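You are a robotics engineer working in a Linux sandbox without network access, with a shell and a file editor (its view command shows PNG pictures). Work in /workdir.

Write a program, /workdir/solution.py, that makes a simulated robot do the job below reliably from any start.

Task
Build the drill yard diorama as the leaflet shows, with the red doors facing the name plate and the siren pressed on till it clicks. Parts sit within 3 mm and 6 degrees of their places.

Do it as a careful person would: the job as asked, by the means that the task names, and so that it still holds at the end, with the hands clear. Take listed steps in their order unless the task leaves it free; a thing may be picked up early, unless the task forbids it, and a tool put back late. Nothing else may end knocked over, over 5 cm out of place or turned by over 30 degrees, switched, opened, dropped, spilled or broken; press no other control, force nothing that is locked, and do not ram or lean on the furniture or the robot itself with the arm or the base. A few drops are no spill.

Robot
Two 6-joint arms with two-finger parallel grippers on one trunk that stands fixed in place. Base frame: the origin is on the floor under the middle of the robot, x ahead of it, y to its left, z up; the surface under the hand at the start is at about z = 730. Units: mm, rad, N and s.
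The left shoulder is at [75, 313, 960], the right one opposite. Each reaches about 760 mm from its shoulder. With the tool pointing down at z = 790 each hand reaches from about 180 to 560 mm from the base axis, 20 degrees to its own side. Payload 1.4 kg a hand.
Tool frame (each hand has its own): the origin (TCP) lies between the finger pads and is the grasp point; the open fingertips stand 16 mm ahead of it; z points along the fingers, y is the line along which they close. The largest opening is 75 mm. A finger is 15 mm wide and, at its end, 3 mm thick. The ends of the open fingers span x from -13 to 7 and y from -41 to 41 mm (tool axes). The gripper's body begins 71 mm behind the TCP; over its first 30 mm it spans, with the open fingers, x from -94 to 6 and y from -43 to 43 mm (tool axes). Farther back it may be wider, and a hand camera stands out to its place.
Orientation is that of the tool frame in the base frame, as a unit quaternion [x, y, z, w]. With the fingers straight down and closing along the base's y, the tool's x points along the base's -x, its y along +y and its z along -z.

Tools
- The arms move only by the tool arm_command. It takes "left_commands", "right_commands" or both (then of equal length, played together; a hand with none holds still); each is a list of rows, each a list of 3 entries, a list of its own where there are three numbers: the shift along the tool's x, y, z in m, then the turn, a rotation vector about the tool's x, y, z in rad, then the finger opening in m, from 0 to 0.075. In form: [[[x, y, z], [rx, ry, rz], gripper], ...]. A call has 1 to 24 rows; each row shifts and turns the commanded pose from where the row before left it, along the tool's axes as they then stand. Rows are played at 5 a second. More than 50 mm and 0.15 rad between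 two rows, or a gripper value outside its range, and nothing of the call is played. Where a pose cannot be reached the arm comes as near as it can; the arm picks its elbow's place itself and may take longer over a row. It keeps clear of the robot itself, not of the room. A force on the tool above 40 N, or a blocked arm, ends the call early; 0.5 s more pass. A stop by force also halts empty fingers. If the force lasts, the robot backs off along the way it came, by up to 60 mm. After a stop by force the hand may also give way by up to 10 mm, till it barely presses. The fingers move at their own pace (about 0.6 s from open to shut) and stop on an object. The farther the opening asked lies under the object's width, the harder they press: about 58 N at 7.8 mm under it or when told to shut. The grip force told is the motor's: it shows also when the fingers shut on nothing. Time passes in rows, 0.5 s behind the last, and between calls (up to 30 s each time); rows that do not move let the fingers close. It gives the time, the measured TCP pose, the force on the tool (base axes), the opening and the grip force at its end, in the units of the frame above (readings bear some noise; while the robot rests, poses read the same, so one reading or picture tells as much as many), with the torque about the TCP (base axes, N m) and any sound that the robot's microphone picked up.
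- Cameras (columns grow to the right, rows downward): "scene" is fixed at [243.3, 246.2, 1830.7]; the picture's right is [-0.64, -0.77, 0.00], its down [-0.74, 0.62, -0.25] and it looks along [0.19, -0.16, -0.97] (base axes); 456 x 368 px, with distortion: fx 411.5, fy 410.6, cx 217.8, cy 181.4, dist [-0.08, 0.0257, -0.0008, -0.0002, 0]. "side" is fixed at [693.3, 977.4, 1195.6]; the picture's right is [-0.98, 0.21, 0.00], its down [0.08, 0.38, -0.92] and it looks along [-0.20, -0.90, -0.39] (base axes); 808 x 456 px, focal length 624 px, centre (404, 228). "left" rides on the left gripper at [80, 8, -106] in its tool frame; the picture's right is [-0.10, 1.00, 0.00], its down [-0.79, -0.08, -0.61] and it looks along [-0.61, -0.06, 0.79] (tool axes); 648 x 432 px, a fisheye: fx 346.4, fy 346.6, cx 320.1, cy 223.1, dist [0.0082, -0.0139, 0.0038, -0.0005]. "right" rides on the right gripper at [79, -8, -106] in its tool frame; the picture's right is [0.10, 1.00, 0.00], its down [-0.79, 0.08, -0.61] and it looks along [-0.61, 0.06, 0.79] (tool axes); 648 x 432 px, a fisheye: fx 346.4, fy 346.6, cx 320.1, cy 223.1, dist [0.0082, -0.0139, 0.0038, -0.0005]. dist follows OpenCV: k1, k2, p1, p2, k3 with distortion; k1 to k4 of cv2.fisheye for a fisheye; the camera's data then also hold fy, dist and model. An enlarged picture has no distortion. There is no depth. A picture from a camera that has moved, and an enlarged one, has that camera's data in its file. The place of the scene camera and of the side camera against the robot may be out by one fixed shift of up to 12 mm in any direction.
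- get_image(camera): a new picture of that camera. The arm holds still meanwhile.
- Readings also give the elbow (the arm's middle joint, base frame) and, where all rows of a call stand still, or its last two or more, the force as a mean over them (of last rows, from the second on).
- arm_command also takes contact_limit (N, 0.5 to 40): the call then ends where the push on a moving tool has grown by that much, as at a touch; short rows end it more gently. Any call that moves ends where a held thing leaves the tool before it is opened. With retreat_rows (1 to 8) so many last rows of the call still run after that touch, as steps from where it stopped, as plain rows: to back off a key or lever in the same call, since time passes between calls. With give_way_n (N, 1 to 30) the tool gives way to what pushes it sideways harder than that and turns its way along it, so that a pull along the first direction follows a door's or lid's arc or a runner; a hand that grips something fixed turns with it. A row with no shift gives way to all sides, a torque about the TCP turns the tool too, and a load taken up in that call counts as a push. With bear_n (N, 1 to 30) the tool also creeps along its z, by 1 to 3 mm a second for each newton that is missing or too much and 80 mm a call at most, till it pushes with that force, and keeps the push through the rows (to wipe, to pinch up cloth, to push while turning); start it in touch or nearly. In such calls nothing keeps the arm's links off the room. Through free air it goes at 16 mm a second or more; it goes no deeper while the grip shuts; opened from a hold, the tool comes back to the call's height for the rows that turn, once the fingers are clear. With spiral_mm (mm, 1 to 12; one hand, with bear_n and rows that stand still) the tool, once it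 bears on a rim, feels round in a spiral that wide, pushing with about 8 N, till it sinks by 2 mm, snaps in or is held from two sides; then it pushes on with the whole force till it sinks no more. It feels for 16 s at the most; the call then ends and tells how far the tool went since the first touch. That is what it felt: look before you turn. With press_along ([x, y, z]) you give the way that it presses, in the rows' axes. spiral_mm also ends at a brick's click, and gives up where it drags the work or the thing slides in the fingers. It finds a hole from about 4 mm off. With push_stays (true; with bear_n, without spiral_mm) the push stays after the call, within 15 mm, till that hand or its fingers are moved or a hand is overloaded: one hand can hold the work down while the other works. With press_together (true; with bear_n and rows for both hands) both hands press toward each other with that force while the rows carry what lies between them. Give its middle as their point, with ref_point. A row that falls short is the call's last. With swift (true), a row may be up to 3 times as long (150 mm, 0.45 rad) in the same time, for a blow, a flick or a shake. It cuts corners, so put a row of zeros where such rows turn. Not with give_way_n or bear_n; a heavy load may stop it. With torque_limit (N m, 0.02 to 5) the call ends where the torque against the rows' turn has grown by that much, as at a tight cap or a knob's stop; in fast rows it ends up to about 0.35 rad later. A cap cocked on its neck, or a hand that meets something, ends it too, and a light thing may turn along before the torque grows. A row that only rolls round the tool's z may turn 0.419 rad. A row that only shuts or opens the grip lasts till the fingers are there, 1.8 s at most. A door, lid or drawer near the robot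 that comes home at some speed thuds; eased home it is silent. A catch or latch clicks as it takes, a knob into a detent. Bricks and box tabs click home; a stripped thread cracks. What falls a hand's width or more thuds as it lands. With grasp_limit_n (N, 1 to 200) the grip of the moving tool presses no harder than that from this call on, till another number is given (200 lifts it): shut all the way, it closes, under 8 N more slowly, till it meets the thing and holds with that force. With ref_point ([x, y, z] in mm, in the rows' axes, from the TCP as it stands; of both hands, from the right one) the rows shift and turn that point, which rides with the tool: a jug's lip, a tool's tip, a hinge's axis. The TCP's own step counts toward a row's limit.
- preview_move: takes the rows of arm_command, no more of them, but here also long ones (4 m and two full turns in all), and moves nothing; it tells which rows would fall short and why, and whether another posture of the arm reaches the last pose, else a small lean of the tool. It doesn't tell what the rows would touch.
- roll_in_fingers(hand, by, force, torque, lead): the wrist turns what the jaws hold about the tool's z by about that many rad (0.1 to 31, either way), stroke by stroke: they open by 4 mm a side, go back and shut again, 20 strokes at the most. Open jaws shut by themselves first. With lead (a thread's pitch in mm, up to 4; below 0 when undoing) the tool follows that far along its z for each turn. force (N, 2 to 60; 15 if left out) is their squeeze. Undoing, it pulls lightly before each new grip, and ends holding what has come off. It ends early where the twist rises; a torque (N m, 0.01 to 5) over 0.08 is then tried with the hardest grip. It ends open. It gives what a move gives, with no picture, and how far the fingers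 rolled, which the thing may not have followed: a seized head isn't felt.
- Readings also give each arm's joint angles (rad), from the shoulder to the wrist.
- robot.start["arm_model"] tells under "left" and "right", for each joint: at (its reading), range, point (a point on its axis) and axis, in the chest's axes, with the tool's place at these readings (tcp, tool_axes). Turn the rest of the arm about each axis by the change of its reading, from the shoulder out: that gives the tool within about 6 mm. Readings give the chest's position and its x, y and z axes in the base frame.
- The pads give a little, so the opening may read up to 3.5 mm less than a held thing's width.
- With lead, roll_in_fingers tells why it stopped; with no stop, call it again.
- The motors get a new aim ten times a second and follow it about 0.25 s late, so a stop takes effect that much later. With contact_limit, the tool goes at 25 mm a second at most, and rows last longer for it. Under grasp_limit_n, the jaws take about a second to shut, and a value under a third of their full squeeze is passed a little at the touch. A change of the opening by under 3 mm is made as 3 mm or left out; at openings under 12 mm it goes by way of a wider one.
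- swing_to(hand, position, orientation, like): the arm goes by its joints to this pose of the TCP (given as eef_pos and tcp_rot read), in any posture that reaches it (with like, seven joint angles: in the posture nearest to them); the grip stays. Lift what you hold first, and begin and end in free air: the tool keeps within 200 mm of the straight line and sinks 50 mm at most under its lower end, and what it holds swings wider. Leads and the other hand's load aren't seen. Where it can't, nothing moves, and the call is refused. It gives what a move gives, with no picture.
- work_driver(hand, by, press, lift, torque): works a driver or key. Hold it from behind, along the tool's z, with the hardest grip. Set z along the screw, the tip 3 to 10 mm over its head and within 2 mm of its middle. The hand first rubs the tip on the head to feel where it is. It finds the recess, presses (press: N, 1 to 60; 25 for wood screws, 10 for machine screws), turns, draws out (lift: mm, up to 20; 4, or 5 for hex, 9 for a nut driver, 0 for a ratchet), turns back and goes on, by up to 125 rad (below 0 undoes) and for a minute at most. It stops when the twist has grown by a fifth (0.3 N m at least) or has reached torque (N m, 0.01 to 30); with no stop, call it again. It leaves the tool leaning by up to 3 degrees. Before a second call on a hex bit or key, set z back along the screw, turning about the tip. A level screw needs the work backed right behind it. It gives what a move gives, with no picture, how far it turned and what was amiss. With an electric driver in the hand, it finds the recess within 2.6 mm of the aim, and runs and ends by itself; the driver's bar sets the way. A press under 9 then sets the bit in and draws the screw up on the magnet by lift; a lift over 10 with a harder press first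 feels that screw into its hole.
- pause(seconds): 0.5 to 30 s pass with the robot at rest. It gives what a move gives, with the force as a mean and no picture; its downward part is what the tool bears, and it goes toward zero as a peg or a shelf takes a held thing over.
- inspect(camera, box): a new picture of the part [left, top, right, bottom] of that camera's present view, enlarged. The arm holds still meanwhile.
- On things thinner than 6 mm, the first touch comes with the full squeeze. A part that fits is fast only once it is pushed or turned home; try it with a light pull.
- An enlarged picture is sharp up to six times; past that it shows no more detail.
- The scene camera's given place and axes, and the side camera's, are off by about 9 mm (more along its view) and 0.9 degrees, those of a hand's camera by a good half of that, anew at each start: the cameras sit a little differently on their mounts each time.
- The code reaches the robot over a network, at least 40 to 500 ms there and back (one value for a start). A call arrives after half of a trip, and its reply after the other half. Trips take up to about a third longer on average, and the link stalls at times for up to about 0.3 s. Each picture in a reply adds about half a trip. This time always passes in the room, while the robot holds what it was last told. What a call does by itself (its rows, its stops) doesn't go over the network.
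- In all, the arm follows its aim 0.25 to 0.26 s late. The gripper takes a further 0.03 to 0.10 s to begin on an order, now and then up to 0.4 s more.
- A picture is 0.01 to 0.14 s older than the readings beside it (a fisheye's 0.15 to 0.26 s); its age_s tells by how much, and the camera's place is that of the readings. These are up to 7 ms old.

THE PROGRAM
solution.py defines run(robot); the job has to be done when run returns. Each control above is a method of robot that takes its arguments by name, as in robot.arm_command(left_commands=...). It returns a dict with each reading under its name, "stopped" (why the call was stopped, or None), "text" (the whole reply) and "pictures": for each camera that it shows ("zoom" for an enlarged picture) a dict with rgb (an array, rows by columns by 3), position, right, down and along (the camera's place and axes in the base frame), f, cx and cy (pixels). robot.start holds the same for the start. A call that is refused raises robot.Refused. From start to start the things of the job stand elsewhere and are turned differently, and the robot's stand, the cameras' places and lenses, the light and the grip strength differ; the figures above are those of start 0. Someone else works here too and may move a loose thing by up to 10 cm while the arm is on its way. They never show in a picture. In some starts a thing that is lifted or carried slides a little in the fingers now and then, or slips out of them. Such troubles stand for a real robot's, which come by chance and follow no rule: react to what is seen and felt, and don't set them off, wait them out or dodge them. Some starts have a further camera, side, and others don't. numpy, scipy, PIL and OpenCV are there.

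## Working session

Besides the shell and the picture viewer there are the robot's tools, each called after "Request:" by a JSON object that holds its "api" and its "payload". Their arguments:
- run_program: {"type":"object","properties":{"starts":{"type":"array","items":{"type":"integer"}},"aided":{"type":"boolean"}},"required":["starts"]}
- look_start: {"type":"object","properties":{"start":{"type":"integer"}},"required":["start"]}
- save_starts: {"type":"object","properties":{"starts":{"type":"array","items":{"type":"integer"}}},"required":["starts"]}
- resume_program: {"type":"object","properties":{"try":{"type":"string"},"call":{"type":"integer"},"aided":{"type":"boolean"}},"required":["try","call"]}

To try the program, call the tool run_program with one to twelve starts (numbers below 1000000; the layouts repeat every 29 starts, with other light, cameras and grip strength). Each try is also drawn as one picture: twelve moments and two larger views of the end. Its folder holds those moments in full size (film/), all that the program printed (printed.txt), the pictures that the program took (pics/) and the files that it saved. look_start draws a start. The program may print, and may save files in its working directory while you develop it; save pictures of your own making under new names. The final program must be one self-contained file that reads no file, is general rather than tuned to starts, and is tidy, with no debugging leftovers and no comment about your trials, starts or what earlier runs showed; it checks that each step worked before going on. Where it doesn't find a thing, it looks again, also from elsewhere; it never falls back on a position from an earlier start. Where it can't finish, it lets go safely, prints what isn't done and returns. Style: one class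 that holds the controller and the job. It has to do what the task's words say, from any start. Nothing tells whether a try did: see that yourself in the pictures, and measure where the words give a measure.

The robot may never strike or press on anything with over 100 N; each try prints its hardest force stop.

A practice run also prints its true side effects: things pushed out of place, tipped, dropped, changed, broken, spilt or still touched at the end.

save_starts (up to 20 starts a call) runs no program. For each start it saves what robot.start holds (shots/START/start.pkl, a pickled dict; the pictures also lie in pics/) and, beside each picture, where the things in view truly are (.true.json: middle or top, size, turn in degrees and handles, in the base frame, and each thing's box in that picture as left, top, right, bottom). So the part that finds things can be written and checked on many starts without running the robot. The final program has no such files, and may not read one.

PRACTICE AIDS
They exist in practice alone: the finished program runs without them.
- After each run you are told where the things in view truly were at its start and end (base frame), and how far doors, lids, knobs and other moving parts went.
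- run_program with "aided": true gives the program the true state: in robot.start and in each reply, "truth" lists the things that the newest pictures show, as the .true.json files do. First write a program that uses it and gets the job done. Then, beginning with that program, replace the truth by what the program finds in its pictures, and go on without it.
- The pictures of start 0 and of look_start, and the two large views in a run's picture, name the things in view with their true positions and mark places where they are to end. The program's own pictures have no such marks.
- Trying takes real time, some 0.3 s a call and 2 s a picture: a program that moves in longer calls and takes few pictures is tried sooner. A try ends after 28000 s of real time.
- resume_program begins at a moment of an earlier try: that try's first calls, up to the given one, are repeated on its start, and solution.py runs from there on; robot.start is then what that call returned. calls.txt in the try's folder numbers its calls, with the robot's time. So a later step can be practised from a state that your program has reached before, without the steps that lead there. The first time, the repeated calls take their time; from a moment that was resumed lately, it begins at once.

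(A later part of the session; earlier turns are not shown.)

```bash
cd /workdir; cat src/f_motion.py src/d_arm.py
```

```text
    # ------------------------------------------------------------ moving

    def read(self, arm, reply):
        raw, side = reply[f"{arm.name}_joint angles"], arm.side
        joints = np.array([-side * raw[0], raw[1], raw[3], raw[4], side * (raw[5] - np.pi / 2), side * raw[6]])
        tip = tool_at(side, joints)[:3, 3]
        arm.joints = joints + np.linalg.pinv(jacobian(side, joints, tip)[:3], 0.02) @ (reply[f"{arm.name}_eef_pos"] - tip)
        arm.width, arm.force = reply[f"{arm.name}_grip_width"], np.array(reply[f"{arm.name}_wrist_force"])

    def send(self, arm, commands, **options):
        """Play commanded postures, in as many rows and calls as they need."""
        postures = [arm.command]
        for goal in commands:
            step = twist_between(*tool_at(arm.side, np.array([postures[-1], goal])))
            postures += list(np.linspace(postures[-1], goal, int(max(norm(step[:3]) / 46, norm(step[3:]) / 0.14)) + 2)[1:])
        poses = tool_at(arm.side, np.array(postures))
        rows = [[(T[:3, 3] / 1000).tolist(), turn_of(T).tolist(), arm.opening / 1000] for T in inv(poses[:-1]) @ poses[1:]]
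        for first in range(0, len(rows), 24):
            before = arm.joints
            reply = self.robot.arm_command(**{f"{arm.name}_commands": rows[first:first + 24]}, **options)
            self.read(arm, reply)
            self.shake(arm, np.abs(arm.joints - before))
            arm.command = arm.joints if reply["stopped"] else postures[min(first + 24, len(rows))]
            if arm.load and any(sound in reply["text"] for sound in CLICKS):
                arm.load.clicked = True
            if "out of reach" in reply["text"]:  # the controller has moved the commanded pose, and does not tell where to
                arm.adrift = True
                if norm(tool_at(arm.side, arm.command)[:3, 3] - reply[f"{arm.name}_eef_pos"]) > 30:
                    arm.command = arm.joints + arm.sag
                    raise RuntimeError(f"the {arm.name} arm does not reach that far")
            if reply["stopped"]:
                if arm.load and "left the tool" in reply["stopped"]:
                    self.lose(arm.load)
                raise RuntimeError(f"the {arm.name} arm was stopped: {reply['stopped']}")

    def shake(self, arm, travel):
        """The farther a joint has moved, the less of what was known about its play still holds."""
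        keep = np.exp(-travel / (travel + 0.01) * 0.5 - travel / 0.3)
        play = np.arange(arm.slot.start + 6, arm.slot.stop)
        arm.errors[6:] *= keep
        self.doubt[play] *= keep[:, None]
        self.doubt[:, play] *= keep
        self.doubt[play, play] += (1 - keep**2) * JOINT_PLAY**2

    def follow(self, arm, path, pace=36, free=True):
        """Go along true postures, at so many mm a row, each joint led by as much as its friction holds it back."""
        path = np.vstack([self.posture(arm), path])
        poses = tool_at(arm.side, path)
        steps = np.array([twist_between(A, B) for A, B in zip(poses, poses[1:])])
        way = np.r_[0, np.cumsum(np.maximum(norm(steps[:, :3]), 280 * norm(steps[:, 3:])) + 1e-6)]
        count = int(way[-1] / pace + 2.2)
        marks = np.cumsum(np.minimum(np.minimum(np.arange(count) + 1.0, count - np.arange(count) - 0.3), 2.2))
        goals = np.array([np.interp(marks / marks[-1] * way[-1], way, angles) for angles in path.T]).T
        goals += arm.joints - path[0]
        senses = np.sign(np.diff(goals, axis=0, prepend=[arm.joints]).round(5))
        commands = goals + arm.sag + senses * arm.drag * friction(arm.side, goals)
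        self.send(arm, [*commands, commands[-1]])
        if not free:
            return
        missed, arrived = goals[-1] - arm.joints, close(tool_at(arm.side, goals[-1]), tool_at(arm.side, arm.joints), 35, 7)
        if arm.adrift or not arrived and norm(arm.force) < 4:
            arm.command, arm.adrift, missed = arm.command - missed, False, 0
        if not arrived:
            self.ease(arm)
            raise RuntimeError(f"the {arm.name} arm is held back")
        most = np.interp(arm.joints[2], (0.5, 1), (0.05, 0.02))  # the straighter the arm, the more its joints may miss
        arm.sag = np.clip(arm.sag + 0.45 * np.clip(missed, -most, most) * abs(senses[-1]), -2 * most, 2 * most)
        arm.drag = np.clip(arm.drag + 0.12 * np.clip(missed, -0.02, 0.02) * senses[-1] / FRICTION, 0.5, 1.7)

    def line(self, arm, *goals, pace=14):
        """Take the tool straight to a pose, or from pose to pose."""
        poses = [self.where(arm)]
        for T in goals:
            count = int(norm(T[:3, 3] - poses[-1][:3, 3]) / 8) + 2
            poses += [blend(poses[-1], T, share) for share in np.linspace(0, 1, count)[1:]]
        path = joints_for(arm.side, np.array(poses[1:]))
        if np.isnan(path).any():
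            raise RuntimeError(f"the {arm.name} arm does not reach that far")
        self.follow(arm, np.clip(path - self.offsets(arm), LOW, HIGH) + self.offsets(arm), pace)

    def rise(self, arm, mm):
        self.follow(arm, self.raised(arm, self.posture(arm), self.where(arm)[2, 3] + mm), 14)

    def offsets(self, arm):
        return self.posture(arm) - arm.joints

    def sinking(self, arm, point):
        """How the lifting joint turns, and how a point then moves, for each mm that it lowers the point."""
        way = jacobian(arm.side, self.posture(arm), point)[:3] @ LIFT
        return LIFT / -way[2], way / -way[2]

    def nudge(self, arm, now, goal, slack, way=-Z):
        """The joint steps that best bring a pose that rides with the tool to its goal, and the present miss.

        A joint that starts to move stops inexactly, so those that are not needed stay stuck.
        slack is the miss that does not matter, in mm and degrees: across the way, along it, in tilt and about z.
        """
        shear = np.eye(6)
        shear[:2, 2] = way[:2]
        weights = shear / np.array([slack[0], slack[0], slack[1], slack[2] * DEG, slack[2] * DEG, slack[3] * DEG])[:, None]
        miss, slopes = weights @ twist_between(now, goal), weights @ jacobian(arm.side, self.posture(arm), now[:3, 3])
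        options = []
        for used in itertools.product((0, 1), repeat=6):
            columns = slopes * used
            step = np.linalg.solve(columns.T @ columns + 30 * np.eye(6), columns.T @ miss)
            step = np.clip(arm.joints + step, np.minimum(LOW, arm.joints), np.maximum(HIGH, arm.joints)) - arm.joints
            options.append((((miss - slopes @ step) ** 2).sum() + 0.6 * ((columns * JERK) ** 2).sum(), step))
        return min(options, key=lambda option: option[0])[1], norm(miss)

    def grip(self, arm, opening, **options):
        arm.opening = opening
        self.send(arm, [arm.command] * 2, **options)

    def ease(self, arm):
        """Stop pushing on whatever the tool touches."""
        self.send(arm, [arm.joints + arm.sag] * 2)

    def gaps(self, arm, postures, hand, obstacles):
        """For each posture, the gap between the arm and the obstacles, the trunk or the parked other arm."""
        other = next(other for other in self.arms if other is not arm)
        hand = hand + np.outer(norm(hand[:, :3] - PINCH), (0, 0, 0, TILT_DOUBT))
        robot = [(GUARD, np.eye(4)), (PARKED_HAND, tool_at(other.side, np.array(PARKED[other.name])))]
        return np.concatenate([np.minimum(gap_to(obstacles, *arm_balls(arm.side, batch, hand)),
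                                          gap_to(robot, *arm_balls(arm.side, batch - self.offsets(arm), hand)))
                               for batch in np.array_split(postures, len(postures) // 1000 + 1)])

    def raised(self, arm, joints, z):
        """A posture like the given one with the tool at least so high, drawn in or leant as far as that takes."""
        T = tool_at(arm.side, joints)
        if z <= T[2, 3]:
            return joints
        out, across = spin(Z, joints[0])[:3, :2].T
        changes = list(itertools.product((0, 20, 45, 80, 130, -40), (0, 12, 25, 40)))
        poses = np.array([about(T[:3, 3], np.r_[Z * (z - T[2, 3]) - out * back, -across * lean * DEG]) @ T
                          for back, lean in changes])
        postures = joints_for(arm.side, poses)
        costs = 0.2 * strain(postures - self.offsets(arm)) + np.abs(changes) @ (1 / 50, 1 / 15)
        return postures[costs.argmin()] if np.isfinite(costs.min()) else joints

    def ways(self, arm, start, goal, floor):
        """Ways between two postures that pass over things: level ones from the lowest on, then sloping ones."""
        heights = tool_at(arm.side, np.array([start, goal]))[:, 2, 3]
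        if heights.min() > floor:
            yield [start, goal]
        level = [np.full(2, min(heights.max() + rise, heights.min() + 260)) for rise in (0, 25, 50, 85, 130, 190)]
        for first, last in np.maximum(level + [heights + rises for rises in itertools.product((0, 30, 70), repeat=2)], floor):
            yield [start, self.raised(arm, start, first), self.raised(arm, goal, last), goal]

    def bypasses(self, arm, start, goal):
        """Ways that stay low till they are beside the goal."""
        for z in tool_at(arm.side, start)[2, 3] + np.array([0, 25, 55]):
            first, last = self.raised(arm, start, z), self.raised(arm, goal, z)
            for back, yaw in itertools.product((75, 115), range(0, 360, 45)):
                poses = tool_at(arm.side, np.vstack([np.linspace(first, last, 5), last]))
                poses[-1, :3, 3] += back * at(spin(Z, yaw * DEG), X)
                poses[:-1, :3, 3] = np.linspace(poses[0, :3, 3], (*poses[-1, :2, 3], z), 5)
                stops = joints_for(arm.side, poses)
                if np.isfinite(strain(stops - self.offsets(arm))).all():
                    yield [start, *stops, last, goal]

    def detours(self, arm, start, goal):
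        """Ways through postures picked at random."""
        heights = tool_at(arm.side, np.array([start, goal]))[:, 2, 3]
        for _ in range(70):
            first, last = (self.raised(arm, end, np.random.uniform(z + 15, heights.max() + 120))
                           for end, z in zip((start, goal), heights))
            between = np.random.normal((first + last) / 2 - 0.15 * LIFT, 0.25)
            yield [start, first, np.clip(between, LOW + (0.1, 0.1, 0.4, 0.1, 0.1, 0.1), HIGH - 0.1), last, goal]

    def travel(self, arm, goal, opening=None, parking=False):
        """Go to a posture by a way that keeps the arm and its load clear of everything.

        A load is kept low so that it cannot fall far, but no way leads down among the parts while one of them is lost.
        """
        if np.isnan(goal).any():
            raise RuntimeError(f"the {arm.name} arm does not reach that far")
        for other in self.arms:
            if other is not arm and not parking:
                self.park(other)
        opening = arm.opening if opening is None or arm.load else opening
        hand = hand_balls(*((arm.width,) * 2 if arm.load else sorted((arm.width, opening))))
        start, obstacles, lost = self.posture(arm), self.obstacles(arm.load), not all(part.known for part in self.parts)
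        plans = [self.ways(arm, start, goal, TABLE_Z + 120 * lost), self.detours(arm, start, goal)]
        if arm.load:
            hand = np.r_[hand, np.pad(at(arm.load.T, arm.load.sort.skin), ((0, 0), (0, 1)))]
        if arm.load and not lost:
            plans = [sorted(itertools.chain(*plans, self.bypasses(arm, start, goal)), key=lambda stops: exposure(arm.side, stops))]
        ends, ways = tool_at(arm.side, np.array([start, goal]))[:, :2, 3], []
        for plan in plans:
            for stops in plan:
                path = np.vstack([np.linspace(a, b, int(np.abs(b - a).max() / 0.025) + 2) for a, b in zip(stops, stops[1:])])
                gaps = self.gaps(arm, path, hand, obstacles)
                away = norm(tool_at(arm.side, path)[:, None, :2, 3] - ends)
                wanted = np.minimum((gaps[[0, -1]] - 2 + 0.2 * away).min(1), 25 if arm.load else 18)
                ways.append(((gaps - wanted).min(), (gaps - np.minimum(wanted, 5)).min(), path))
                if ways[-1][0] >= 0:
                    break
            lack, spare, path = max(ways, key=lambda way: min(way[0], 0) + 3 * min(way[1], 0))
            if lack > -6 and spare > -2:
                break
        if spare <= -2:
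            raise RuntimeError(f"the {arm.name} arm has no free way")
        arm.opening = opening
        self.follow(arm, path)

    def park(self, arm):
        goal = np.array(PARKED[arm.name])
        if np.abs(arm.joints - goal).max() > 0.1:
            self.travel(arm, goal + self.offsets(arm), parking=True)


# ---------------------------------------------------------------- arms (mm, rad)

SIDES = {"left": 1, "right": -1}
AXES = np.array([Z, Y, Y, Y, X, Z])
UPPER_ARM, FOREARM, WRIST, HAND = 264, (245, 60), 74, np.array([-44, 0, -166.3])
LINKS = [np.eye(4), shift(20, 0, 0), shift(0, 0, UPPER_ARM) @ spin(Y, -np.pi / 2),
         shift(FOREARM[0], 0, FOREARM[1]) @ spin(Y, -np.pi / 2), shift(0, 0, -WRIST), np.eye(4)]
LOW = np.array([-1.6, -1.3, 0.44, -1.536, -1.536, -2.059])
HIGH = np.array([1.6, 2.05, 2.9, 1.536, 1.536, 2.059])
STIFFNESS = np.array([80, 80, 80, 10, 10, 10]) * 1000.0  # N mm per rad
FRICTION = np.array([5, 23, 13, 10, 13, 13]) / 1000  # how far a joint trails its command
JERK = np.array([2.5, 3.5, 4.5, 2.5, 2.5, 2.5]) / 1000  # how exactly it stops
LIFT = np.eye(6)[1]  # the joint that lowers the tool


def shoulder(side):
    return np.array([60, 300 * side, 960.0])


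def links(side, joints):
    """The frames of the six links and of the tool, for one posture or a stack of postures."""
    frames = [shift(shoulder(side))]
    for k, (link, axis) in enumerate(zip(LINKS, AXES)):
        frames.append(frames[-1] @ link @ spin(axis, joints[..., k]))
    return frames[1:] + [frames[-1] @ shift(HAND) @ DOWN]


def tool_at(side, joints):
    return links(side, joints)[-1]


def jacobian(side, joints, pivot):
    frames = np.stack(links(side, joints)[:6], -3)
    axes = np.einsum("...kij,kj->...ki", frames[..., :3, :3], AXES)
    shifts = np.cross(axes, pivot[..., None, :] - frames[..., :3, 3])
    return np.swapaxes(np.concatenate([shifts, axes], -1), -1, -2)


def joints_for(side, T):
    """The posture for a pose of the tool, or for a stack of them; not a number where it is too far."""
    level = T @ DOWN
    wrist = at(level, -HAND) - shoulder(side)
    yaw = np.arctan2(wrist[..., 1], wrist[..., 0])
    M = spin(Z, -yaw) @ level
    pitch = np.arctan2(M[..., 0, 2], M[..., 2, 2])
    out = norm(wrist[..., :2]) - LINKS[1][0, 3] + WRIST * np.sin(pitch)
    up = wrist[..., 2] + WRIST * np.cos(pitch)
    fore = np.hypot(*FOREARM)
    cosine = (out**2 + up**2 - UPPER_ARM**2 - fore**2) / (2 * UPPER_ARM * fore)
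    bent = np.arccos(np.where(abs(cosine) <= 1, cosine, np.nan))
    lean = np.arctan2(out, up) - np.arctan2(fore * np.sin(bent), UPPER_ARM + fore * cosine)
    elbow = bent + np.arctan2(FOREARM[1], FOREARM[0])
    return np.stack([yaw, lean, elbow, pitch - lean - elbow + np.pi, -np.arcsin(np.clip(M[..., 1, 2], -1, 1)),
                     np.arctan2(M[..., 1, 0], M[..., 1, 1])], -1)


def friction(side, joints):
    """The joints' friction; that of the lifting joint grows with the arm's reach."""
    reach = norm(links(side, joints)[4][..., :2, 3] - shoulder(side)[:2])
    return FRICTION * (1 + LIFT * (reach[..., None] / 400 - 1))


def strain(joints):
    """A cost that grows near the joints' ends and is infinite past them. A nearly straight arm steers badly."""
    room = np.nan_to_num(np.minimum(joints - LOW, HIGH - joints), nan=-1)
    costs = (np.maximum(1 - room / 0.3, 0) ** 2).sum(-1) + 40 * np.fmax(0.85 - joints[..., 2], 0) ** 2
    return np.where((room.min(-1) > 0.035) & (joints[..., 2] > 0.55), costs, np.inf)


def exposure(side, stops):
    """How long and how high over the table a way through some postures carries a load."""
    heights = tool_at(side, np.array(stops))[:, 2, 3] - TABLE_Z
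    return np.abs(np.diff(stops, axis=0)).max(1) @ (heights[1:] + heights[:-1])


def hand_balls(inner, outer):
    """Balls (x, y, z, radius) in the tool's frame that cover the hand while its opening changes."""
    levels = np.array(FINGER)[::-1]
    balls = [(x, y, -72, 14) for x in (-5, -44, -83) for y in (-32, 0, 32)]
    balls += [(-44, 0, z, 33) for z in (-100, -133, -166)] + [(-80, 0, -98, 16), (88, 0, -117, 23)]
    balls += [(x, 0, -117, 11) for x in (0, 20, 40, 60)]
    for z in (16, 10, 2, -9, -20, -30, -40, -50, -60):
        back, near, far = (np.interp(z, levels[:, 0], column) for column in levels.T[1:])
        balls += [(x, side * y, z, 0) for x in np.linspace(FINGER_FRONT, back, 2 + int(-back / 22))
                  for y in (inner / 2 + near, outer / 2 + far) for side in (-1, 1)]
    return np.array(balls)


def arm_balls(side, joints, hand):
    """The middles of the balls that cover a whole arm, and their radii."""
    frames = links(side, joints)
    fore = [(x, 0, FOREARM[1], 38) for x in (65, 125, 185, 245)]
    parts = ((frames[2], np.array(fore)), (frames[3], np.array([(0, 0, -40, 38), (55, 0, -WRIST, 38)])), (frames[6], hand))
    return (np.concatenate([at(T, balls[:, :3]) for T, balls in parts], -2),
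            np.concatenate([balls[:, 3] for _, balls in parts]))


def gap_to(things, points, radii=0.0, most=40):
    """For each set of balls, the least gap to the blocks of the things (kind, pose), up to a most."""
    gap = np.full(len(points), float(most))
    if not len(points):
        return gap
    pad = np.max(radii) + most
    low, high = points.min(1) - pad, points.max(1) + pad
    for sort, T in things:
        for block in sort.blocks:
            middle, half = at(T, block.mean(0)), (block[1] - block[0]) / 2
            extent = abs(T[:3, :3]) @ half
            near = ((low < middle + extent) & (high > middle - extent)).all(1)
            beyond = abs((points[near] - middle) @ T[:3, :3]) - half
            a, b, c = np.moveaxis(beyond, -1, 0)
            outside = np.sqrt(np.maximum(a, 0) ** 2 + np.maximum(b, 0) ** 2 + np.maximum(c, 0) ** 2)
            distance = outside + np.minimum(np.maximum(np.maximum(a, b), c), 0)
            gap[near] = np.minimum(gap[near], (distance - radii).min(1))
    return gap


def pinched(motion):
    """Of a part's motion in the tool's frame, what shut fingers allow: two shifts and a swing."""
    return about(PINCH, np.r_[at(motion, PINCH) - PINCH, turn_of(motion)] * (1, 0, 1, 0, 1, 0))


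def opening_for(sort):
    return min(75, sort.width + 20)


def grasps_of(sort):
    """The tool's poses in a part's frame for holding it, and for taking it.

    A part that is out of reach otherwise is taken askew, which gives about the hold `settled`.
    """
    if sort.grasps is None:
        spots = list(itertools.product(sort.sides, sort.spots, np.arange(-180, 180, 7.5)))
        places = np.array([spin(Z, side * DEG) @ about(sort.middle, np.r_[0, 0, 0, X * sum(roll) * DEG]) @ shift(x, 0, z)
                           for side, (x, z, *roll), _ in spots])
        leans = spin(Y, np.array([lean for *_, lean in spots]) * DEG) @ DOWN @ shift(-PINCH)
        x, z = np.array([spot[:2] for _, spot, _ in spots]).T
        lowest = z.min()

        def clear(tools, opening):
            balls = hand_balls(opening, opening)
            return gap_to([(sort, np.eye(4))], at(tools, balls[:, :3]), balls[:, 3]) > 3

        held = clear(places @ leans, sort.width + 12)
        places, leans, x, z = places[held], leans[held], x[held], z[held]
        takes, settled, extra = [], [], []
        for yaw, roll in itertools.product(*(np.unique(np.linspace(-most, most, 5)) for most in sort.slants)):
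            tools = places @ spin(Z, yaw * DEG) @ spin(X, roll * DEG) @ leans
            fits = np.flatnonzero(clear(tools, 75) & (z > lowest) if yaw or roll else np.ones(len(z)))
            takes, settled = takes + [tools[fits]], settled + [fits]
            extra += [3.5 * bool(yaw) + 7 * bool(roll) + (yaw**2 + roll**2) / 150] * len(fits)
        costs = 2.5 * (x / sort.form.high[0]) ** 2 + 1.5 * (z - lowest) / sort.form.high[2]
        costs += sort.round * 36 * np.maximum(abs((places @ leans)[:, 2, :3] @ GAZE) - 0.88, 0)  # seen end on, it hides its tilt
        sort.grasps = Bag(holds=places @ leans, costs=costs,
                          takes=np.vstack(takes), settled=np.concatenate(settled), extra=np.array(extra))
    return sort.grasps


def pushes_of(sort, T):
    """Ways for a fingertip to push a part: where it meets the part, its own way, and where the part then lies."""
    along, middle, gyration = T[:3, abs(T[2, :3]).argmin()], at(T, sort.middle), 0.7 * sort.radius
    pushes = []
    for yaw, share, length in itertools.product(range(0, 360, 30), (-0.7, 0, 0.7), (20, 40, 65)):
        way = at(spin(Z, yaw * DEG), unit(along * (1, 1, 0)))
        aside = np.cross(Z, way)
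        behind = middle + aside * share * np.ptp(at(T, sort.corners) @ aside) / 2 - 100 * way
        distance = cast([(sort.form, T)], behind, way[None])[0][0]
        if np.isfinite(distance):
            contact, motion = behind + distance * way, np.eye(4)
            for _ in range(8):
                lever = np.cross(Z, at(motion, contact) - at(motion, middle)) / gyration
                slide = np.linalg.solve(np.eye(3) + np.outer(lever, lever), way * length / 8)
                motion = about(at(motion, middle), np.r_[slide, Z * (lever @ slide) / gyration]) @ motion
            pushes.append(Bag(contact=contact, way=way, length=length, place=motion @ T))
    return pushes


# The tool's poses that have the tip of its shut fingers at the origin.
POINTERS = np.array([spin(Z, toward * DEG) @ spin(Y, lean * DEG) @ spin(Z, yaw * DEG) @ DOWN @ shift(0, 0, -15)
                     for lean in (0, 20, 35, 48) for toward in range(0, 360, 30 if lean else 360) for yaw in range(0, 360, 30)])
```

```bash
cd /workdir; cat src/g_look.py; sed -n 1,200p src/b_things.py | grep -n "GRIP\|SLIPS\|SEARCH\|REGRASP\|HOVER" ; grep -n "GRIP" src/*.py | head
```

```text
    # ------------------------------------------------------------ looking

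    def picture(self, camera, points=None):
        """A new picture, enlarged on the points if there are any."""
        if points is None:
            picture = self.robot.get_image(camera=camera.name)["pictures"][camera.name]
        else:
            camera.lens.T = self.where(camera)
            pixels, size = project(camera.lens, points), np.array(camera.lens.rgb.shape[1::-1])
            half = np.minimum(max(np.ptp(pixels, axis=0).max() / 2, size[0] / 12), size / 2)
            middle = np.clip((pixels.min(0) + pixels.max(0)) / 2, half, size - half)
            picture = self.enlarged(camera, middle, half)
        view = view_of(picture)
        view.T, view.cast = self.where(camera), camera.lens.cast
        return view

    def enlarged(self, camera, middle, half):
        frame = [int(round(edge)) for edge in (*(middle - half), *(middle + half))]
        return self.robot.inspect(camera=camera.name, box=frame)["pictures"]["zoom"]

    def around(self, thing, margin):
        low, high = thing.sort.form.low - margin, thing.sort.form.high + margin
        return at(self.where(thing), list(itertools.product(*zip(low, high))))

    def take_in(self, view, camera, node, form, others, least):
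        """Fit a node's form in a picture and, if at least so much of it matches, believe the fit."""
        view.T, T = self.where(camera), self.where(node)
        pivot = T[:3, 3]
        slopes = self.slopes(node, pivot) - self.slopes(camera, pivot)
        result = fit(view, [(form, T)], others, pivot, slopes @ self.doubt @ slopes.T + spread(0.02, 0.005))
        good, node.absent = result.match >= least and result.edges >= 12, result.match < 0.13 and result.edges > 40
        if good and node.sort and node.sort.width:
            shown, colours = agreement(view, node.sort, result.motion @ T, others)
            good = shown > 0.08 and colours > 0.4
        if good:
            self.correct(slopes, result.twist, result.information)
            view.T = self.where(camera)
        return good

    def observe(self, view, camera, thing):
        others = self.scenery(camera, thing)
        good = self.take_in(view, camera, thing, thing.sort.form, others, 0.25 if thing.sort.width else 0.2)
        if good and thing.sort.width and thing.parent is self.board:
            self.stand(thing)
        if good and BRICK in thing.sort.keys:
            self.read_faces(view, thing, others)
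        return good

    def look(self, camera, *subjects, points=None):
        """Take a picture and fit what it shows. Returns the picture and, for each subject, whether it is there."""
        view = self.picture(camera, points)
        return view, self.study(view, camera, *subjects)

    def take_bearings(self, view, arm):
        """Match the scene as a whole, which cannot be mistaken, in case the hand is far from where it is thought to be."""
        whole = [self.base, self.board] + [part for part in self.parts if part.known and part is not arm.load]
        forms, pivot = [(thing.sort.form, self.where(thing)) for thing in whole], self.where(self.base)[:3, 3]
        others = self.scenery(arm.camera, self.table, *whole) + [(TABLE.form, shift(0, 0, -80) @ self.where(self.table))]
        slopes, wider = self.slopes(self.base, pivot) - self.slopes(arm.camera, pivot), self.doubt.copy()
        wider[arm.slot, arm.slot] += np.diag(np.r_[JOINT_OFFSETS / 2, np.zeros(6)] ** 2)
        near, far = (fit(view, forms, others, pivot, slopes @ doubt @ slopes.T + spread(0.5, 0.1))
                     for doubt in (self.doubt, wider))
        if far.support > 1.3 * near.support and far.match > 0.3:
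            self.doubt, near = wider, far
        if near.match > 0.3 and norm(near.twist[:3]) > 4:
            self.correct(slopes, near.twist, np.zeros((6, 6)))
            view.T = self.where(arm.camera)

    def study(self, view, camera, *subjects):
        if view.model == "fisheye" and self.base.known:
            self.take_bearings(view, camera.parent)
        forms = self.scenery(camera)
        balance(view, forms, next(k for k, (form, _) in enumerate(forms) if form is BOARD.form))
        camera.lens.cast = view.cast
        seen = {}
        resting = [part for part in self.parts if part.known and not part.parent.side]
        for thing in (self.base, self.board, *subjects, *resting):
            if thing.known and id(thing) not in seen and self.in_view(view, thing):
                seen[id(thing)] = bool(self.observe(view, camera, thing))
        for part in resting[::-1]:
            if camera.parent and any(seen.values()) and seen.get(id(part)) is False and self.gone(view, camera, part):
                if self.built(part):
                    self.suspect = True
                else:
                    self.lose(part)
                    self.search(view, camera, part.T[:3, 3], 140)
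        return [seen.get(id(subject), False) for subject in subjects]

    def gone(self, view, camera, part):
        """Whether a part's place is in plain view and shows something else."""
        T = self.where(part)
        if self.covered(part) or norm(T[:3, 3] - view.T[:3, 3]) > 10 * part.sort.width + 100:
            return False
        shown, colours = agreement(view, part.sort, T, self.scenery(camera, part))
        return shown > 0.7 and (part.absent or colours < 0.25)

    def in_view(self, view, thing):
        return inside(view, project(view, self.around(thing, 0))).any() or not thing.sort.width

    def read_faces(self, view, part, others):
        """Weigh each wall in view as bare, with a window or with doors, by how red it is."""
        T, eye = self.where(part), view.T[:3, 3]
        half = part.sort.form.high[:2].round()
        across = (-5.5, 5.5) if part.plain is STOREY else (-28, -14, 14, 28)
        for face in (0, 1, 2, 3) if part.plain is STOREY else (0, 2):
            wall = T @ spin(Z, face * np.pi / 2) @ shift(0, -half[1 - face % 2], 0)
            spots = at(wall, [(x + dx, -0.2, z) for x in across for dx in (-2, 0, 2) for z in range(19, 34, 2)])
            rays, distance = unit(spots - eye), norm(spots - eye)
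            facing = (rays @ wall[:3, 1]).mean()
            shown = (cast(others, eye, rays)[0] > distance) & inside(view, project(view, spots), 2)
            if facing > 0.17 and shown.mean() > 0.45:
                red = np.median(seen_tints(view, spots[None, shown], 0.5)[0, :, 1])
                weight = min(1, facing * 25 * view.f[0] / distance.mean() / 14) ** 2
                part.faces[face] += weight * ((np.clip(red, 0.1, 0.9) - np.array([0.51, 0.1, 0.9])) / 0.13).clip(-3, 3) ** 2
        self.identify(part)

    def identify(self, part):
        """Tell a storey's sort, or the side of the doors, if the walls seen so far leave no doubt."""
        bare, window, door = part.faces.T
        if part.plain is SHELL:
            options = [(door[k] + bare[2 - k], HOUSE, k) for k in (0, 2)]
        elif part.plain is STOREY:
            options = [(bare.sum() - bare[k] + door[k], GROUND, k) for k in range(4)] + [(window.sum(), WINDOW, 0)]
        else:
            return
        (least, sort, face), second = sorted(options, key=lambda option: option[0])[:2]
        if second[0] - least > 6:
            part.sort, part.T = sort, part.T @ spin(Z, face * np.pi / 2)
            part.faces = np.roll(part.faces, -face, 0)

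    def vantages(self, arm, target, distances):
        """Free postures that have a point in the hand camera's view, and what each costs."""
        poses = [shift(target) @ spin(Z, yaw * DEG) @ spin(Y, -lean * DEG) @ DOWN @ shift(aside, 0, -distance)
                 for yaw in range(-165, 180, 15) for lean in (-15, 0, 15, 30) for aside in (0, 70) for distance in distances]
        postures = joints_for(arm.side, np.array(poses))
        costs = strain(postures - self.offsets(arm))
        postures, costs = postures[costs < 1], costs[costs < 1]
        free = self.gaps(arm, postures, hand_balls(75, 75), self.obstacles()) > 38
        return postures[free], costs[free] + 0.1 * np.abs(postures[free] - self.posture(arm)).max(1)

    def walk_round(self, part):
        """Look at the walls of a part that have not been seen yet."""
        T = self.where(part)
        middle, options = at(T, part.sort.middle), []
        normals = np.array([(T @ spin(Z, face * np.pi / 2))[:3, 1] for face in range(4)])
        unseen = np.exp(-np.ptp(part.faces, axis=1) / 4) * ((1, 1, 1, 1) if part.sort is STOREY else (1, 0, 1, 0))
        for arm in self.arms:
            postures, costs = self.vantages(arm, middle, (110, 170))
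            eyes = at(tool_at(arm.side, postures), arm.camera.T[:3, 3])
            facing = unit(middle - 28 * normals - eyes[:, None])[..., None, :] @ normals[..., None]
            clear = np.array([cast(self.scenery(self.scene, part), middle, unit(eye - middle)[None])[2][0] < 0 for eye in eyes])
            gains = np.clip((facing[..., 0, 0] - 0.17) / 0.25, 0, 1) @ unseen * clear
            options += [(gain - 0.3 * cost + 0.05 * np.random.random(), arm, posture)
                        for gain, cost, posture in zip(gains, costs, postures)]
        if not options:
            raise RuntimeError(f"no hand gets near the {part.sort.name}")
        _, arm, posture = max(options, key=lambda option: option[0])
        self.travel(arm, posture, 75)
        self.check(arm, part)

    def check(self, arm, part):
        """Look closely at a loose part, and write it off if it is not there."""
        self.loosen(part, 3, 4)
        believed = self.where(part)
        there = self.look(arm.camera, part)[1][0]
        if part.known and (part.sort is BUTT or part.sort is SIREN):
            there |= self.reconsider(arm.camera, part)
        if not there:
            if close(believed, self.where(part), 8, 8):
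                self.lose(part)
            raise RuntimeError(f"the {part.sort.name} is not where it was")

    def reconsider(self, camera, part):
        """A small round part looks much the same however it lies, so try all its ways in an enlarged picture."""
        view, sort, T = self.picture(camera, self.around(part, 18)), part.sort, self.where(part)
        ways = [way for rest in sort.rests
                for _, way in guesses(view, sort, rest, self.level_at(at(T, sort.middle)), 8, self.ground())]
        ways += [way @ about(sort.middle, np.r_[0, 0, 0, np.pi * X]) for way in (T, *ways) if abs(way[2, 2]) < 0.5]
        others = self.scenery(camera, part)
        best = max((self.rate(view, sort, way, others) for way in ways), key=lambda guess: guess.merit)
        if best.merit > 1.05 * self.rate(view, sort, T, others).merit and best.T[:3, 2] @ T[:3, 2] < 0.9:
            self.move_node(part, best.T, spread(2, 3), self.board)
        return self.observe(view, camera, part)

    def stand(self, part):
        """Take in that a loose part cannot sink in and, if it is about in one of its rests on one level, lies flat."""
        T, sort, board = self.where(part), part.sort, self.where(self.board)
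        middle, levels = at(T, sort.middle), [self.level_at(corner)[2] for corner in self.around(part, 3)]
        ups = np.array([rest @ sort.turns for rest in sort.rests])[..., 2, :3].reshape(-1, 3) @ T[:3, :3].T
        flat, miss = np.ptp(levels) < 1.5 and ups[:, 2].max() > 0.98, np.zeros(6)
        if flat:
            miss[3:] = np.cross(ups[ups[:, 2].argmax()], board[:3, 2])
            miss[2] = np.mean(levels) - at(about(middle, miss) @ T, sort.corners)[:, 2].min()
        else:
            miss[2] = -gap_to([(BOARD, board), (TABLE, board)], at(T, sort.corners)[None], most=0)[0]
        socketed = sort is POST and T[2, 2] > 0.9
        if 0 < abs(miss[2]) < 12 and not socketed:
            slopes = self.slopes(part, middle) - self.slopes(self.board, middle)
            information = np.linalg.inv(spread((100, 100, 0.6), (1, 1, 100) if flat else 100))
            pull = np.linalg.inv(slopes @ self.doubt @ slopes.T)
            self.correct(slopes, np.linalg.solve(information + pull, information @ miss), information)

    def lose(self, part):
        falls = np.array([shift(0, 0, -drop) for drop in range(0, 400, 2)]) @ self.where(part)
        part.T = falls[(gap_to(self.obstacles(part), at(falls, part.sort.skin)) > 0).argmin()]
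        part.known, part.parent, part.hints, part.sought = False, None, [part.T], 0
        part.sort, part.faces = part.plain, np.zeros((4, 3))
        for arm in self.arms:
            if arm.load is part:
                arm.load = None
        for step in self.steps:
            if step.part is part or step.below and not step.below.part:
                step.part = None

    def ground(self):
        return [(thing.sort.form, self.where(thing)) for thing in (self.table, self.board, self.base)]

    def level_at(self, point):
        """The point on the table, the board or the base that lies over or under a point."""
        top = np.r_[point[:2], TABLE_Z + 100]
        return top - Z * min(cast(self.ground(), top, -Z[None])[0][0], 100)

    def rate(self, view, sort, T, others, pivot=None, prior=spread((3, 3, 4), (6, 6, 7)), shade=0.25):
        """Fit a guess. Returns the pose, how well it explains the picture, and its merit against rival guesses."""
        form, starts, pivot = sort.form, [T], T[:3, 3] if pivot is None else pivot
        if sort is SIREN and view.f[0] > 4 * norm(pivot - view.T[:3, 3]):
            form, starts = SLOTTED_SIREN, T @ spin(Z, np.array([-10, 0, 10]) * DEG)
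            prior = prior + spread(0, (0, 0, 5), T[:3, :3])
        result, T = max(((fit(view, [(form, T)], others, pivot, prior, 200), T) for T in starts),
                        key=lambda pair: pair[0].support)
        shown, colours = agreement(view, sort, result.motion @ T, others, shade)
        score = result.match * colours**2 * min(1, shown / 0.6)
        return Bag(sort=sort, T=result.motion @ T, score=score, merit=np.sqrt(score * result.support) * colours)

    def search(self, view, camera, centre, half):
        """Find missing parts in a picture, within so far of a centre."""
        ground = self.ground()
        for ways, least in ((slice(0, 1), 0.33), (slice(None), 0.24)):
            missing, others = [part for part in self.parts if not part.known], self.scenery(camera)
            known = [(form, T) for form, T in others if not any(form is flat for flat, _ in ground)]
            found = []
            for sort in {id(part.sort): part.sort for part in missing}.values():
                poses = [T for part in missing if part.sort is sort for T in part.hints]
                level = np.r_[centre[:2], TABLE_Z + BOARD_HEIGHT + sort.middle[2]]
                for spot in (spot for key in sort.keys[ways] for spot in patches(view, sort, key, level, half, known)):
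                    for rest in sort.rests if sort.round else sort.rests[ways]:
                        drawn = guesses(view, sort, rest, self.level_at(spot), max(0.7 * sort.radius, 12), ground)
                        poses += [T for score, T in drawn if score > 0.3]
                found += [self.rate(view, sort, T, others) for T in poses]
            for guess in sorted(found, key=lambda guess: -guess.score):
                part = next((part for part in missing if part.sort is guess.sort and not part.known), None)
                core = at(guess.T, guess.sort.skin * 0.7 + guess.sort.middle * 0.3)[None]
                if part and guess.score > least and gap_to(self.obstacles(self.board, self.table, self.base), core)[0] > 0:
                    self.move_node(part, guess.T, spread(3, 4), self.board)
                    self.observe(view, camera, part)

    def find_base(self, camera):
        """Find the base; the board under it lies where the base stood at first."""
        view, first = self.picture(camera), not self.board.known
        board = shift(460, 0, TABLE_Z) @ spin(Z, -np.pi / 2) if first else self.where(self.board)
        prior = spread(10, (3, 3, 6)) if camera.parent else spread((8, 8, 3), (0.5, 0.5, 6))
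        fits = [(fit(view, [(BASE.form, T)], self.scenery(camera), T[:3, 3], prior), T) for _, T in
                guesses(view, BASE, BASE.rests[0], at(board, Z * BOARD_HEIGHT), (200, 300), [(BOARD.form, board)], 5)]
        result, T = max(fits, key=lambda pair: pair[0].match)
        T = result.motion @ T
        T = shift(*T[:2, 3], board[2, 3]) @ spin(Z, np.arctan2(T[1, 0], T[0, 0]))
        if first:
            self.move_node(self.board, T, spread((25, 25, 5), (0.1, 0.1, 2)))
        mm, degrees = (1.5, 0.4) if first else (8, 2)
        self.move_node(self.base, T @ shift(0, 0, BOARD_HEIGHT), spread((mm, mm, 0.1), (0.03, 0.03, degrees)), self.board)
        self.table.known = True
        self.base.known = self.look(camera, self.base, points=None if camera.parent else self.around(self.base, 70))[1][0]
        self.board.known = self.table.known = self.base.known or not first

    def find_leaflet(self, view, camera):
        """The leaflet is in the arms' way, and its pictures must not be taken for parts."""
        starts = [self.where(self.board) @ shift(x, 0, 0) @ LEAFLET_SITE for x in range(-120, 121, 60)]
        others, prior = self.scenery(camera, self.leaflet), spread((12, 35, 2), (0.1, 1, 6))
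        result, T = max(((fit(view, [(LEAFLET.form, T)], others, T[:3, 3], prior), T) for T in starts),
                        key=lambda pair: pair[0].match * min(pair[0].edges, 100))
        if result.match > 0.35:
            self.move_node(self.leaflet, result.motion @ T, spread(5, 1), self.board)

    def overview(self):
        """Search the whole workplace as the scene camera sees it, joined from enlarged pictures."""
        for arm in self.arms:
            self.park(arm)
        whole = self.picture(self.scene)
        size = np.array(whole.rgb.shape[1::-1])
        area = at(self.where(self.board), level_grid(Z * 30, WORKPLACE, 30).reshape(-1, 3))
        pixels = project(whole, area)
        pixels = pixels[inside(whole, pixels)]
        half = size / 2 / np.clip(0.9 * norm(area - whole.T[:3, 3]).mean() / whole.f[0], 1, 6)
        counts = np.ceil(np.ptp(pixels, axis=0) / (1.9 * half)).astype(int)
        middles = [(pixels.min(0) + pixels.max(0)) / 2 + (np.array(index) - (counts - 1) / 2) * 1.9 * half
                   for index in np.ndindex(*counts)]
        view = mosaic(whole, [view_of(self.enlarged(self.scene, np.clip(middle, half, size - half), half))
                              for middle in middles if (abs(pixels - middle) < half * 0.85).all(1).any()])
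        self.study(view, self.scene)
        if not self.leaflet.known:
            self.find_leaflet(view, self.scene)
        self.search(view, self.scene, self.where(self.board)[:3, 3], abs(self.where(self.board)[:2, :2]) @ WORKPLACE)

    def calibrate(self, arm):
        """Find the hand's camera by the fingers, and the joints' offsets by the base from three sides."""
        target, taken = at(self.where(self.base), (-70 * arm.side, 0, BASE_HEIGHT)), []
        for _ in range(3):
            postures, costs = self.vantages(arm, target, (130, 190))
            if not len(postures):
                return
            spans = [norm((postures - other) * (3, 2, 2, 2, 2, 1)) for other in taken]
            taken.append(postures[((np.min(spans, 0) if taken else abs(postures[:, 5])) - 2 * costs).argmax()])
            self.travel(arm, taken[-1], 75)
            view = self.picture(arm.camera)
            self.take_in(view, arm.camera, arm, fingers(round(arm.width)), self.scenery(self.scene), 0.25)
            self.study(view, arm.camera)
            self.search(view, arm.camera, target, 260)

    def seek_base(self):
        """Look for the base from above and, if the arms hide it there, with their own cameras."""
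        for arm in self.arms:
            self.park(arm)
        self.find_base(self.scene)
        for arm in self.arms:
            if not self.base.known:
                self.travel(arm, joints_for(arm.side, shift(320, 50 + 90 * arm.side, 1000) @ DOWN))
                self.find_base(arm.camera)
                self.park(arm)
        if not self.base.known:
            raise RuntimeError("the base is not to be seen")

    def survey(self):
        for post, site in zip(self.parts[-2:], HOLDER_SITES):
            post.hints = [self.where(self.board) @ shift(*site, BOARD_HEIGHT)]
        self.overview()
        for arm in self.arms:
            self.calibrate(arm)
        self.surveyed = True

    def seek(self, part):
        """Look for a missing part where it was last, then from above, then all over the workplace."""
        part.sought += 1
        spots = [T[:3, 3] for T in part.hints] + [None]
        spots += list(at(self.where(self.board), [(x, y, 20) for x in (330, -330, 120, -120) for y in (-110, 110)]))
        for spot in spots:
            if part.known:
                return
            if spot is None:
                self.overview()
                continue
            options = []
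            for arm in self.arms:
                postures, costs = self.vantages(arm, spot, (170, 230))
                steep = (tool_at(arm.side, postures) @ arm.camera.T)[:, 2, 2]
                options += [(cost, arm, posture) for cost, posture in zip(costs + 2 * steep, postures)]
            if options:
                _, arm, posture = min(options, key=lambda option: option[0])
                self.travel(arm, posture, 75)
                self.search(self.look(arm.camera)[0], arm.camera, spot, 220)

src/e_belief.py:6:CARRYING_GRIP, PRESSING_GRIP = 18, 58  # N; the hollow parts stand no hard grip
src/i_hands.py:37:        self.grip(arm, 0, grasp_limit_n=CARRYING_GRIP)
src/i_hands.py:194:        self.grip(arm, 0, grasp_limit_n=PRESSING_GRIP)
```

```bash
cd /workdir; grep -v "see \|miss \|  F " runs/031_start150/trace.txt | cut -c1-170 | sed -n 1,400p | grep -n "roof" | head -60
```

```text
4: 12     6    found ('water butt', [383, -325, 758], 1.0) ('pump house', [582, 44, 767], 1.0) ('roof', [309, -55, 753], 1.0) ('storey', [327, 86, 770], 1.0) ('storey', [53
69:105   172  pick roof roof
70:105   172   plan_pick roof roof 
73:112   187   lose roof
78:114   190  seek roof
79:116   193   found ('roof', [302, -66, 749], 1.0)
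80:116   193  pick roof roof
81:116   193   plan_pick roof roof 
88:127   215   lose roof
93:129   218  seek roof
94:131   221   found ('roof', [400, -66, 757], 1.0)
95:131   221  pick roof roof
96:131   221   plan_pick roof roof 
103:140   240   !! RuntimeError('there is no place for the roof')
109:141   247   !! RuntimeError('there is no place for the roof')
115:142   253   !! RuntimeError('there is no place for the roof')
121:143   258   !! RuntimeError('there is no place for the roof')
127:144   264   !! RuntimeError('there is no place for the roof')
133:145   269   !! RuntimeError('there is no place for the roof')
139:146   274   !! RuntimeError('there is no place for the roof')
145:147   280   !! RuntimeError('there is no place for the roof')
149:148   285   !! RuntimeError('there is no place for the roof')
```

```bash
cd /workdir; awk '$1>=105 && $1<=142' runs/031_start150/trace.txt | cut -c1-190
```

```text
105   172    see right base 0.60/244 3.0mm 0.3d; pump h 0.66/215 1.3mm 0.3d; NO window 0.60/88 0.1mm 0.1d
105   172    misfit [ 0.3 -0.4  1.2] 0.7d
105   172  SEATED pump house
105   172  pick roof roof
105   172   plan_pick roof roof 
105   172     -> right at [305.9 -65.8 736.4] pinch [16. -0.  8.] tilt 7 
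107   178   see right base 0.51/228 1.3mm 0.5d; roof 0.64/240 1.4mm 0.8d; NO pump h 0.59/42 0.2mm 0.7d
109   181   see right base 0.50/225 1.4mm 0.2d; roof 0.66/241 0.8mm 0.5d
109   181     miss [-0.9 -3.4 -2.2] [-0.3  0.5 -0.3] 3.2 step [  0   6   0   7 -10  -4]
110   183     miss [-0.2 -0.4 -0.5] [0.5 0.4 0.1] 0.6 step [0 0 0 0 0 7]
111   185   grip 0 -> 57.5
112   187   lose roof
112   187   !! RuntimeError('the right arm was stopped: stopped in row 4 (right hand): the held thing left the tool; the commanded pose is now the measured one')
112   187  withdraw left
112   187  withdraw right
113   188   grip 68.9 -> 68.7
114   190  seek roof
116   193   see right base 0.50/235 3.1mm 0.4d
116   193   found ('roof', [302, -66, 749], 1.0)
116   193  pick roof roof
116   193   plan_pick roof roof 
116   193     -> right at [301.9 -65.5 736.1] pinch [-16.   0.   8.] tilt 8 
119   202   see right base 0.58/251 2.2mm 0.5d; roof 0.64/238 0.8mm 0.3d; NO pump h 0.42/91 0.4mm 0.0d
121   204   see right base 0.49/208 0.6mm 0.1d; roof 0.62/237 0.8mm 0.3d
121   204     miss [-1.9 -1.6 -2.1] [-0.2 -0.3 -0.3] 2.4 step [  0   8   0   0   0 -13]
122   206     miss [-2.1 -0.3 -1.3] [-0.  -0.3  0.3] 1.9 step [0 0 0 7 6 5]
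123   207     miss [ 0.3 -0.7 -1.8] [-0.2 -0.9  0.2] 1.3 step [ 0  5  0  0 -5 12]
124   210   grip 0 -> 57.5
126   211   see right base 0.48/252 1.1mm 0.3d
126   211     load 0.41 [-14.7   0.4  11.3] axis [-15   1 -99] anchor [-14.7   0.   11.7]
126   211  put right
126   211   plan_put right 
126   211     -> pump house [485.3 -39.4 796.7] tilt 8
127   215   lose roof
127   215   !! RuntimeError('the right arm was stopped: stopped in row 8 (right hand): the held thing left the tool; the commanded pose is now the measured one')
127   215  withdraw left
127   215  withdraw right
128   216   grip 56.8 -> 56.8
129   218  seek roof
131   221   see right base 0.48/232 3.0mm 0.3d
131   221   found ('roof', [400, -66, 757], 1.0)
131   221  pick roof roof
131   221   plan_pick roof roof 
131   221     -> right at [399.9 -66.7 743.7] pinch [16. -0.  8.] tilt 15 askew
134   232   see right base 0.46/231 1.1mm 0.3d; roof 0.46/230 5.4mm 2.5d
136   234   see right base 0.44/231 1.0mm 0.3d; roof 0.47/229 0.5mm 0.2d; NO water  0.15/31 0.2mm 0.0d
136   234     miss [2.3 2.1 1.7] [ 0.3 -0.2 -0.1] 2.8 step [  0   0   0 -12   4   0]
137   236     miss [0.3 0.2 0.8] [ 0.1  0.3 -0.1] 0.6 step [ 0  0  0  0  0 -6]
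138   239   grip 0 -> 58.0
140   240   see right base 0.50/235 1.1mm 0.1d; NO ground 0.70/147 0.1mm 0.0d
140   240     load 0.39 [-15.8   2.1   8.5] axis [-13  21 -97] anchor [-15.8   0.    8.4]
140   240  put right
140   240   plan_put right 
140   240   set_down right
140   240   !! RuntimeError('there is no place for the roof')
140   240  withdraw left
140   240  withdraw right
141   247  put right
141   247   plan_put right 
141   247   set_down right
141   247   !! RuntimeError('there is no place for the roof')
141   247  withdraw left
141   247  withdraw right
142   253  put right
142   253   plan_put right 
142   253   set_down right
142   253   !! RuntimeError('there is no place for the roof')
142   253  withdraw left
142   253  withdraw right
```

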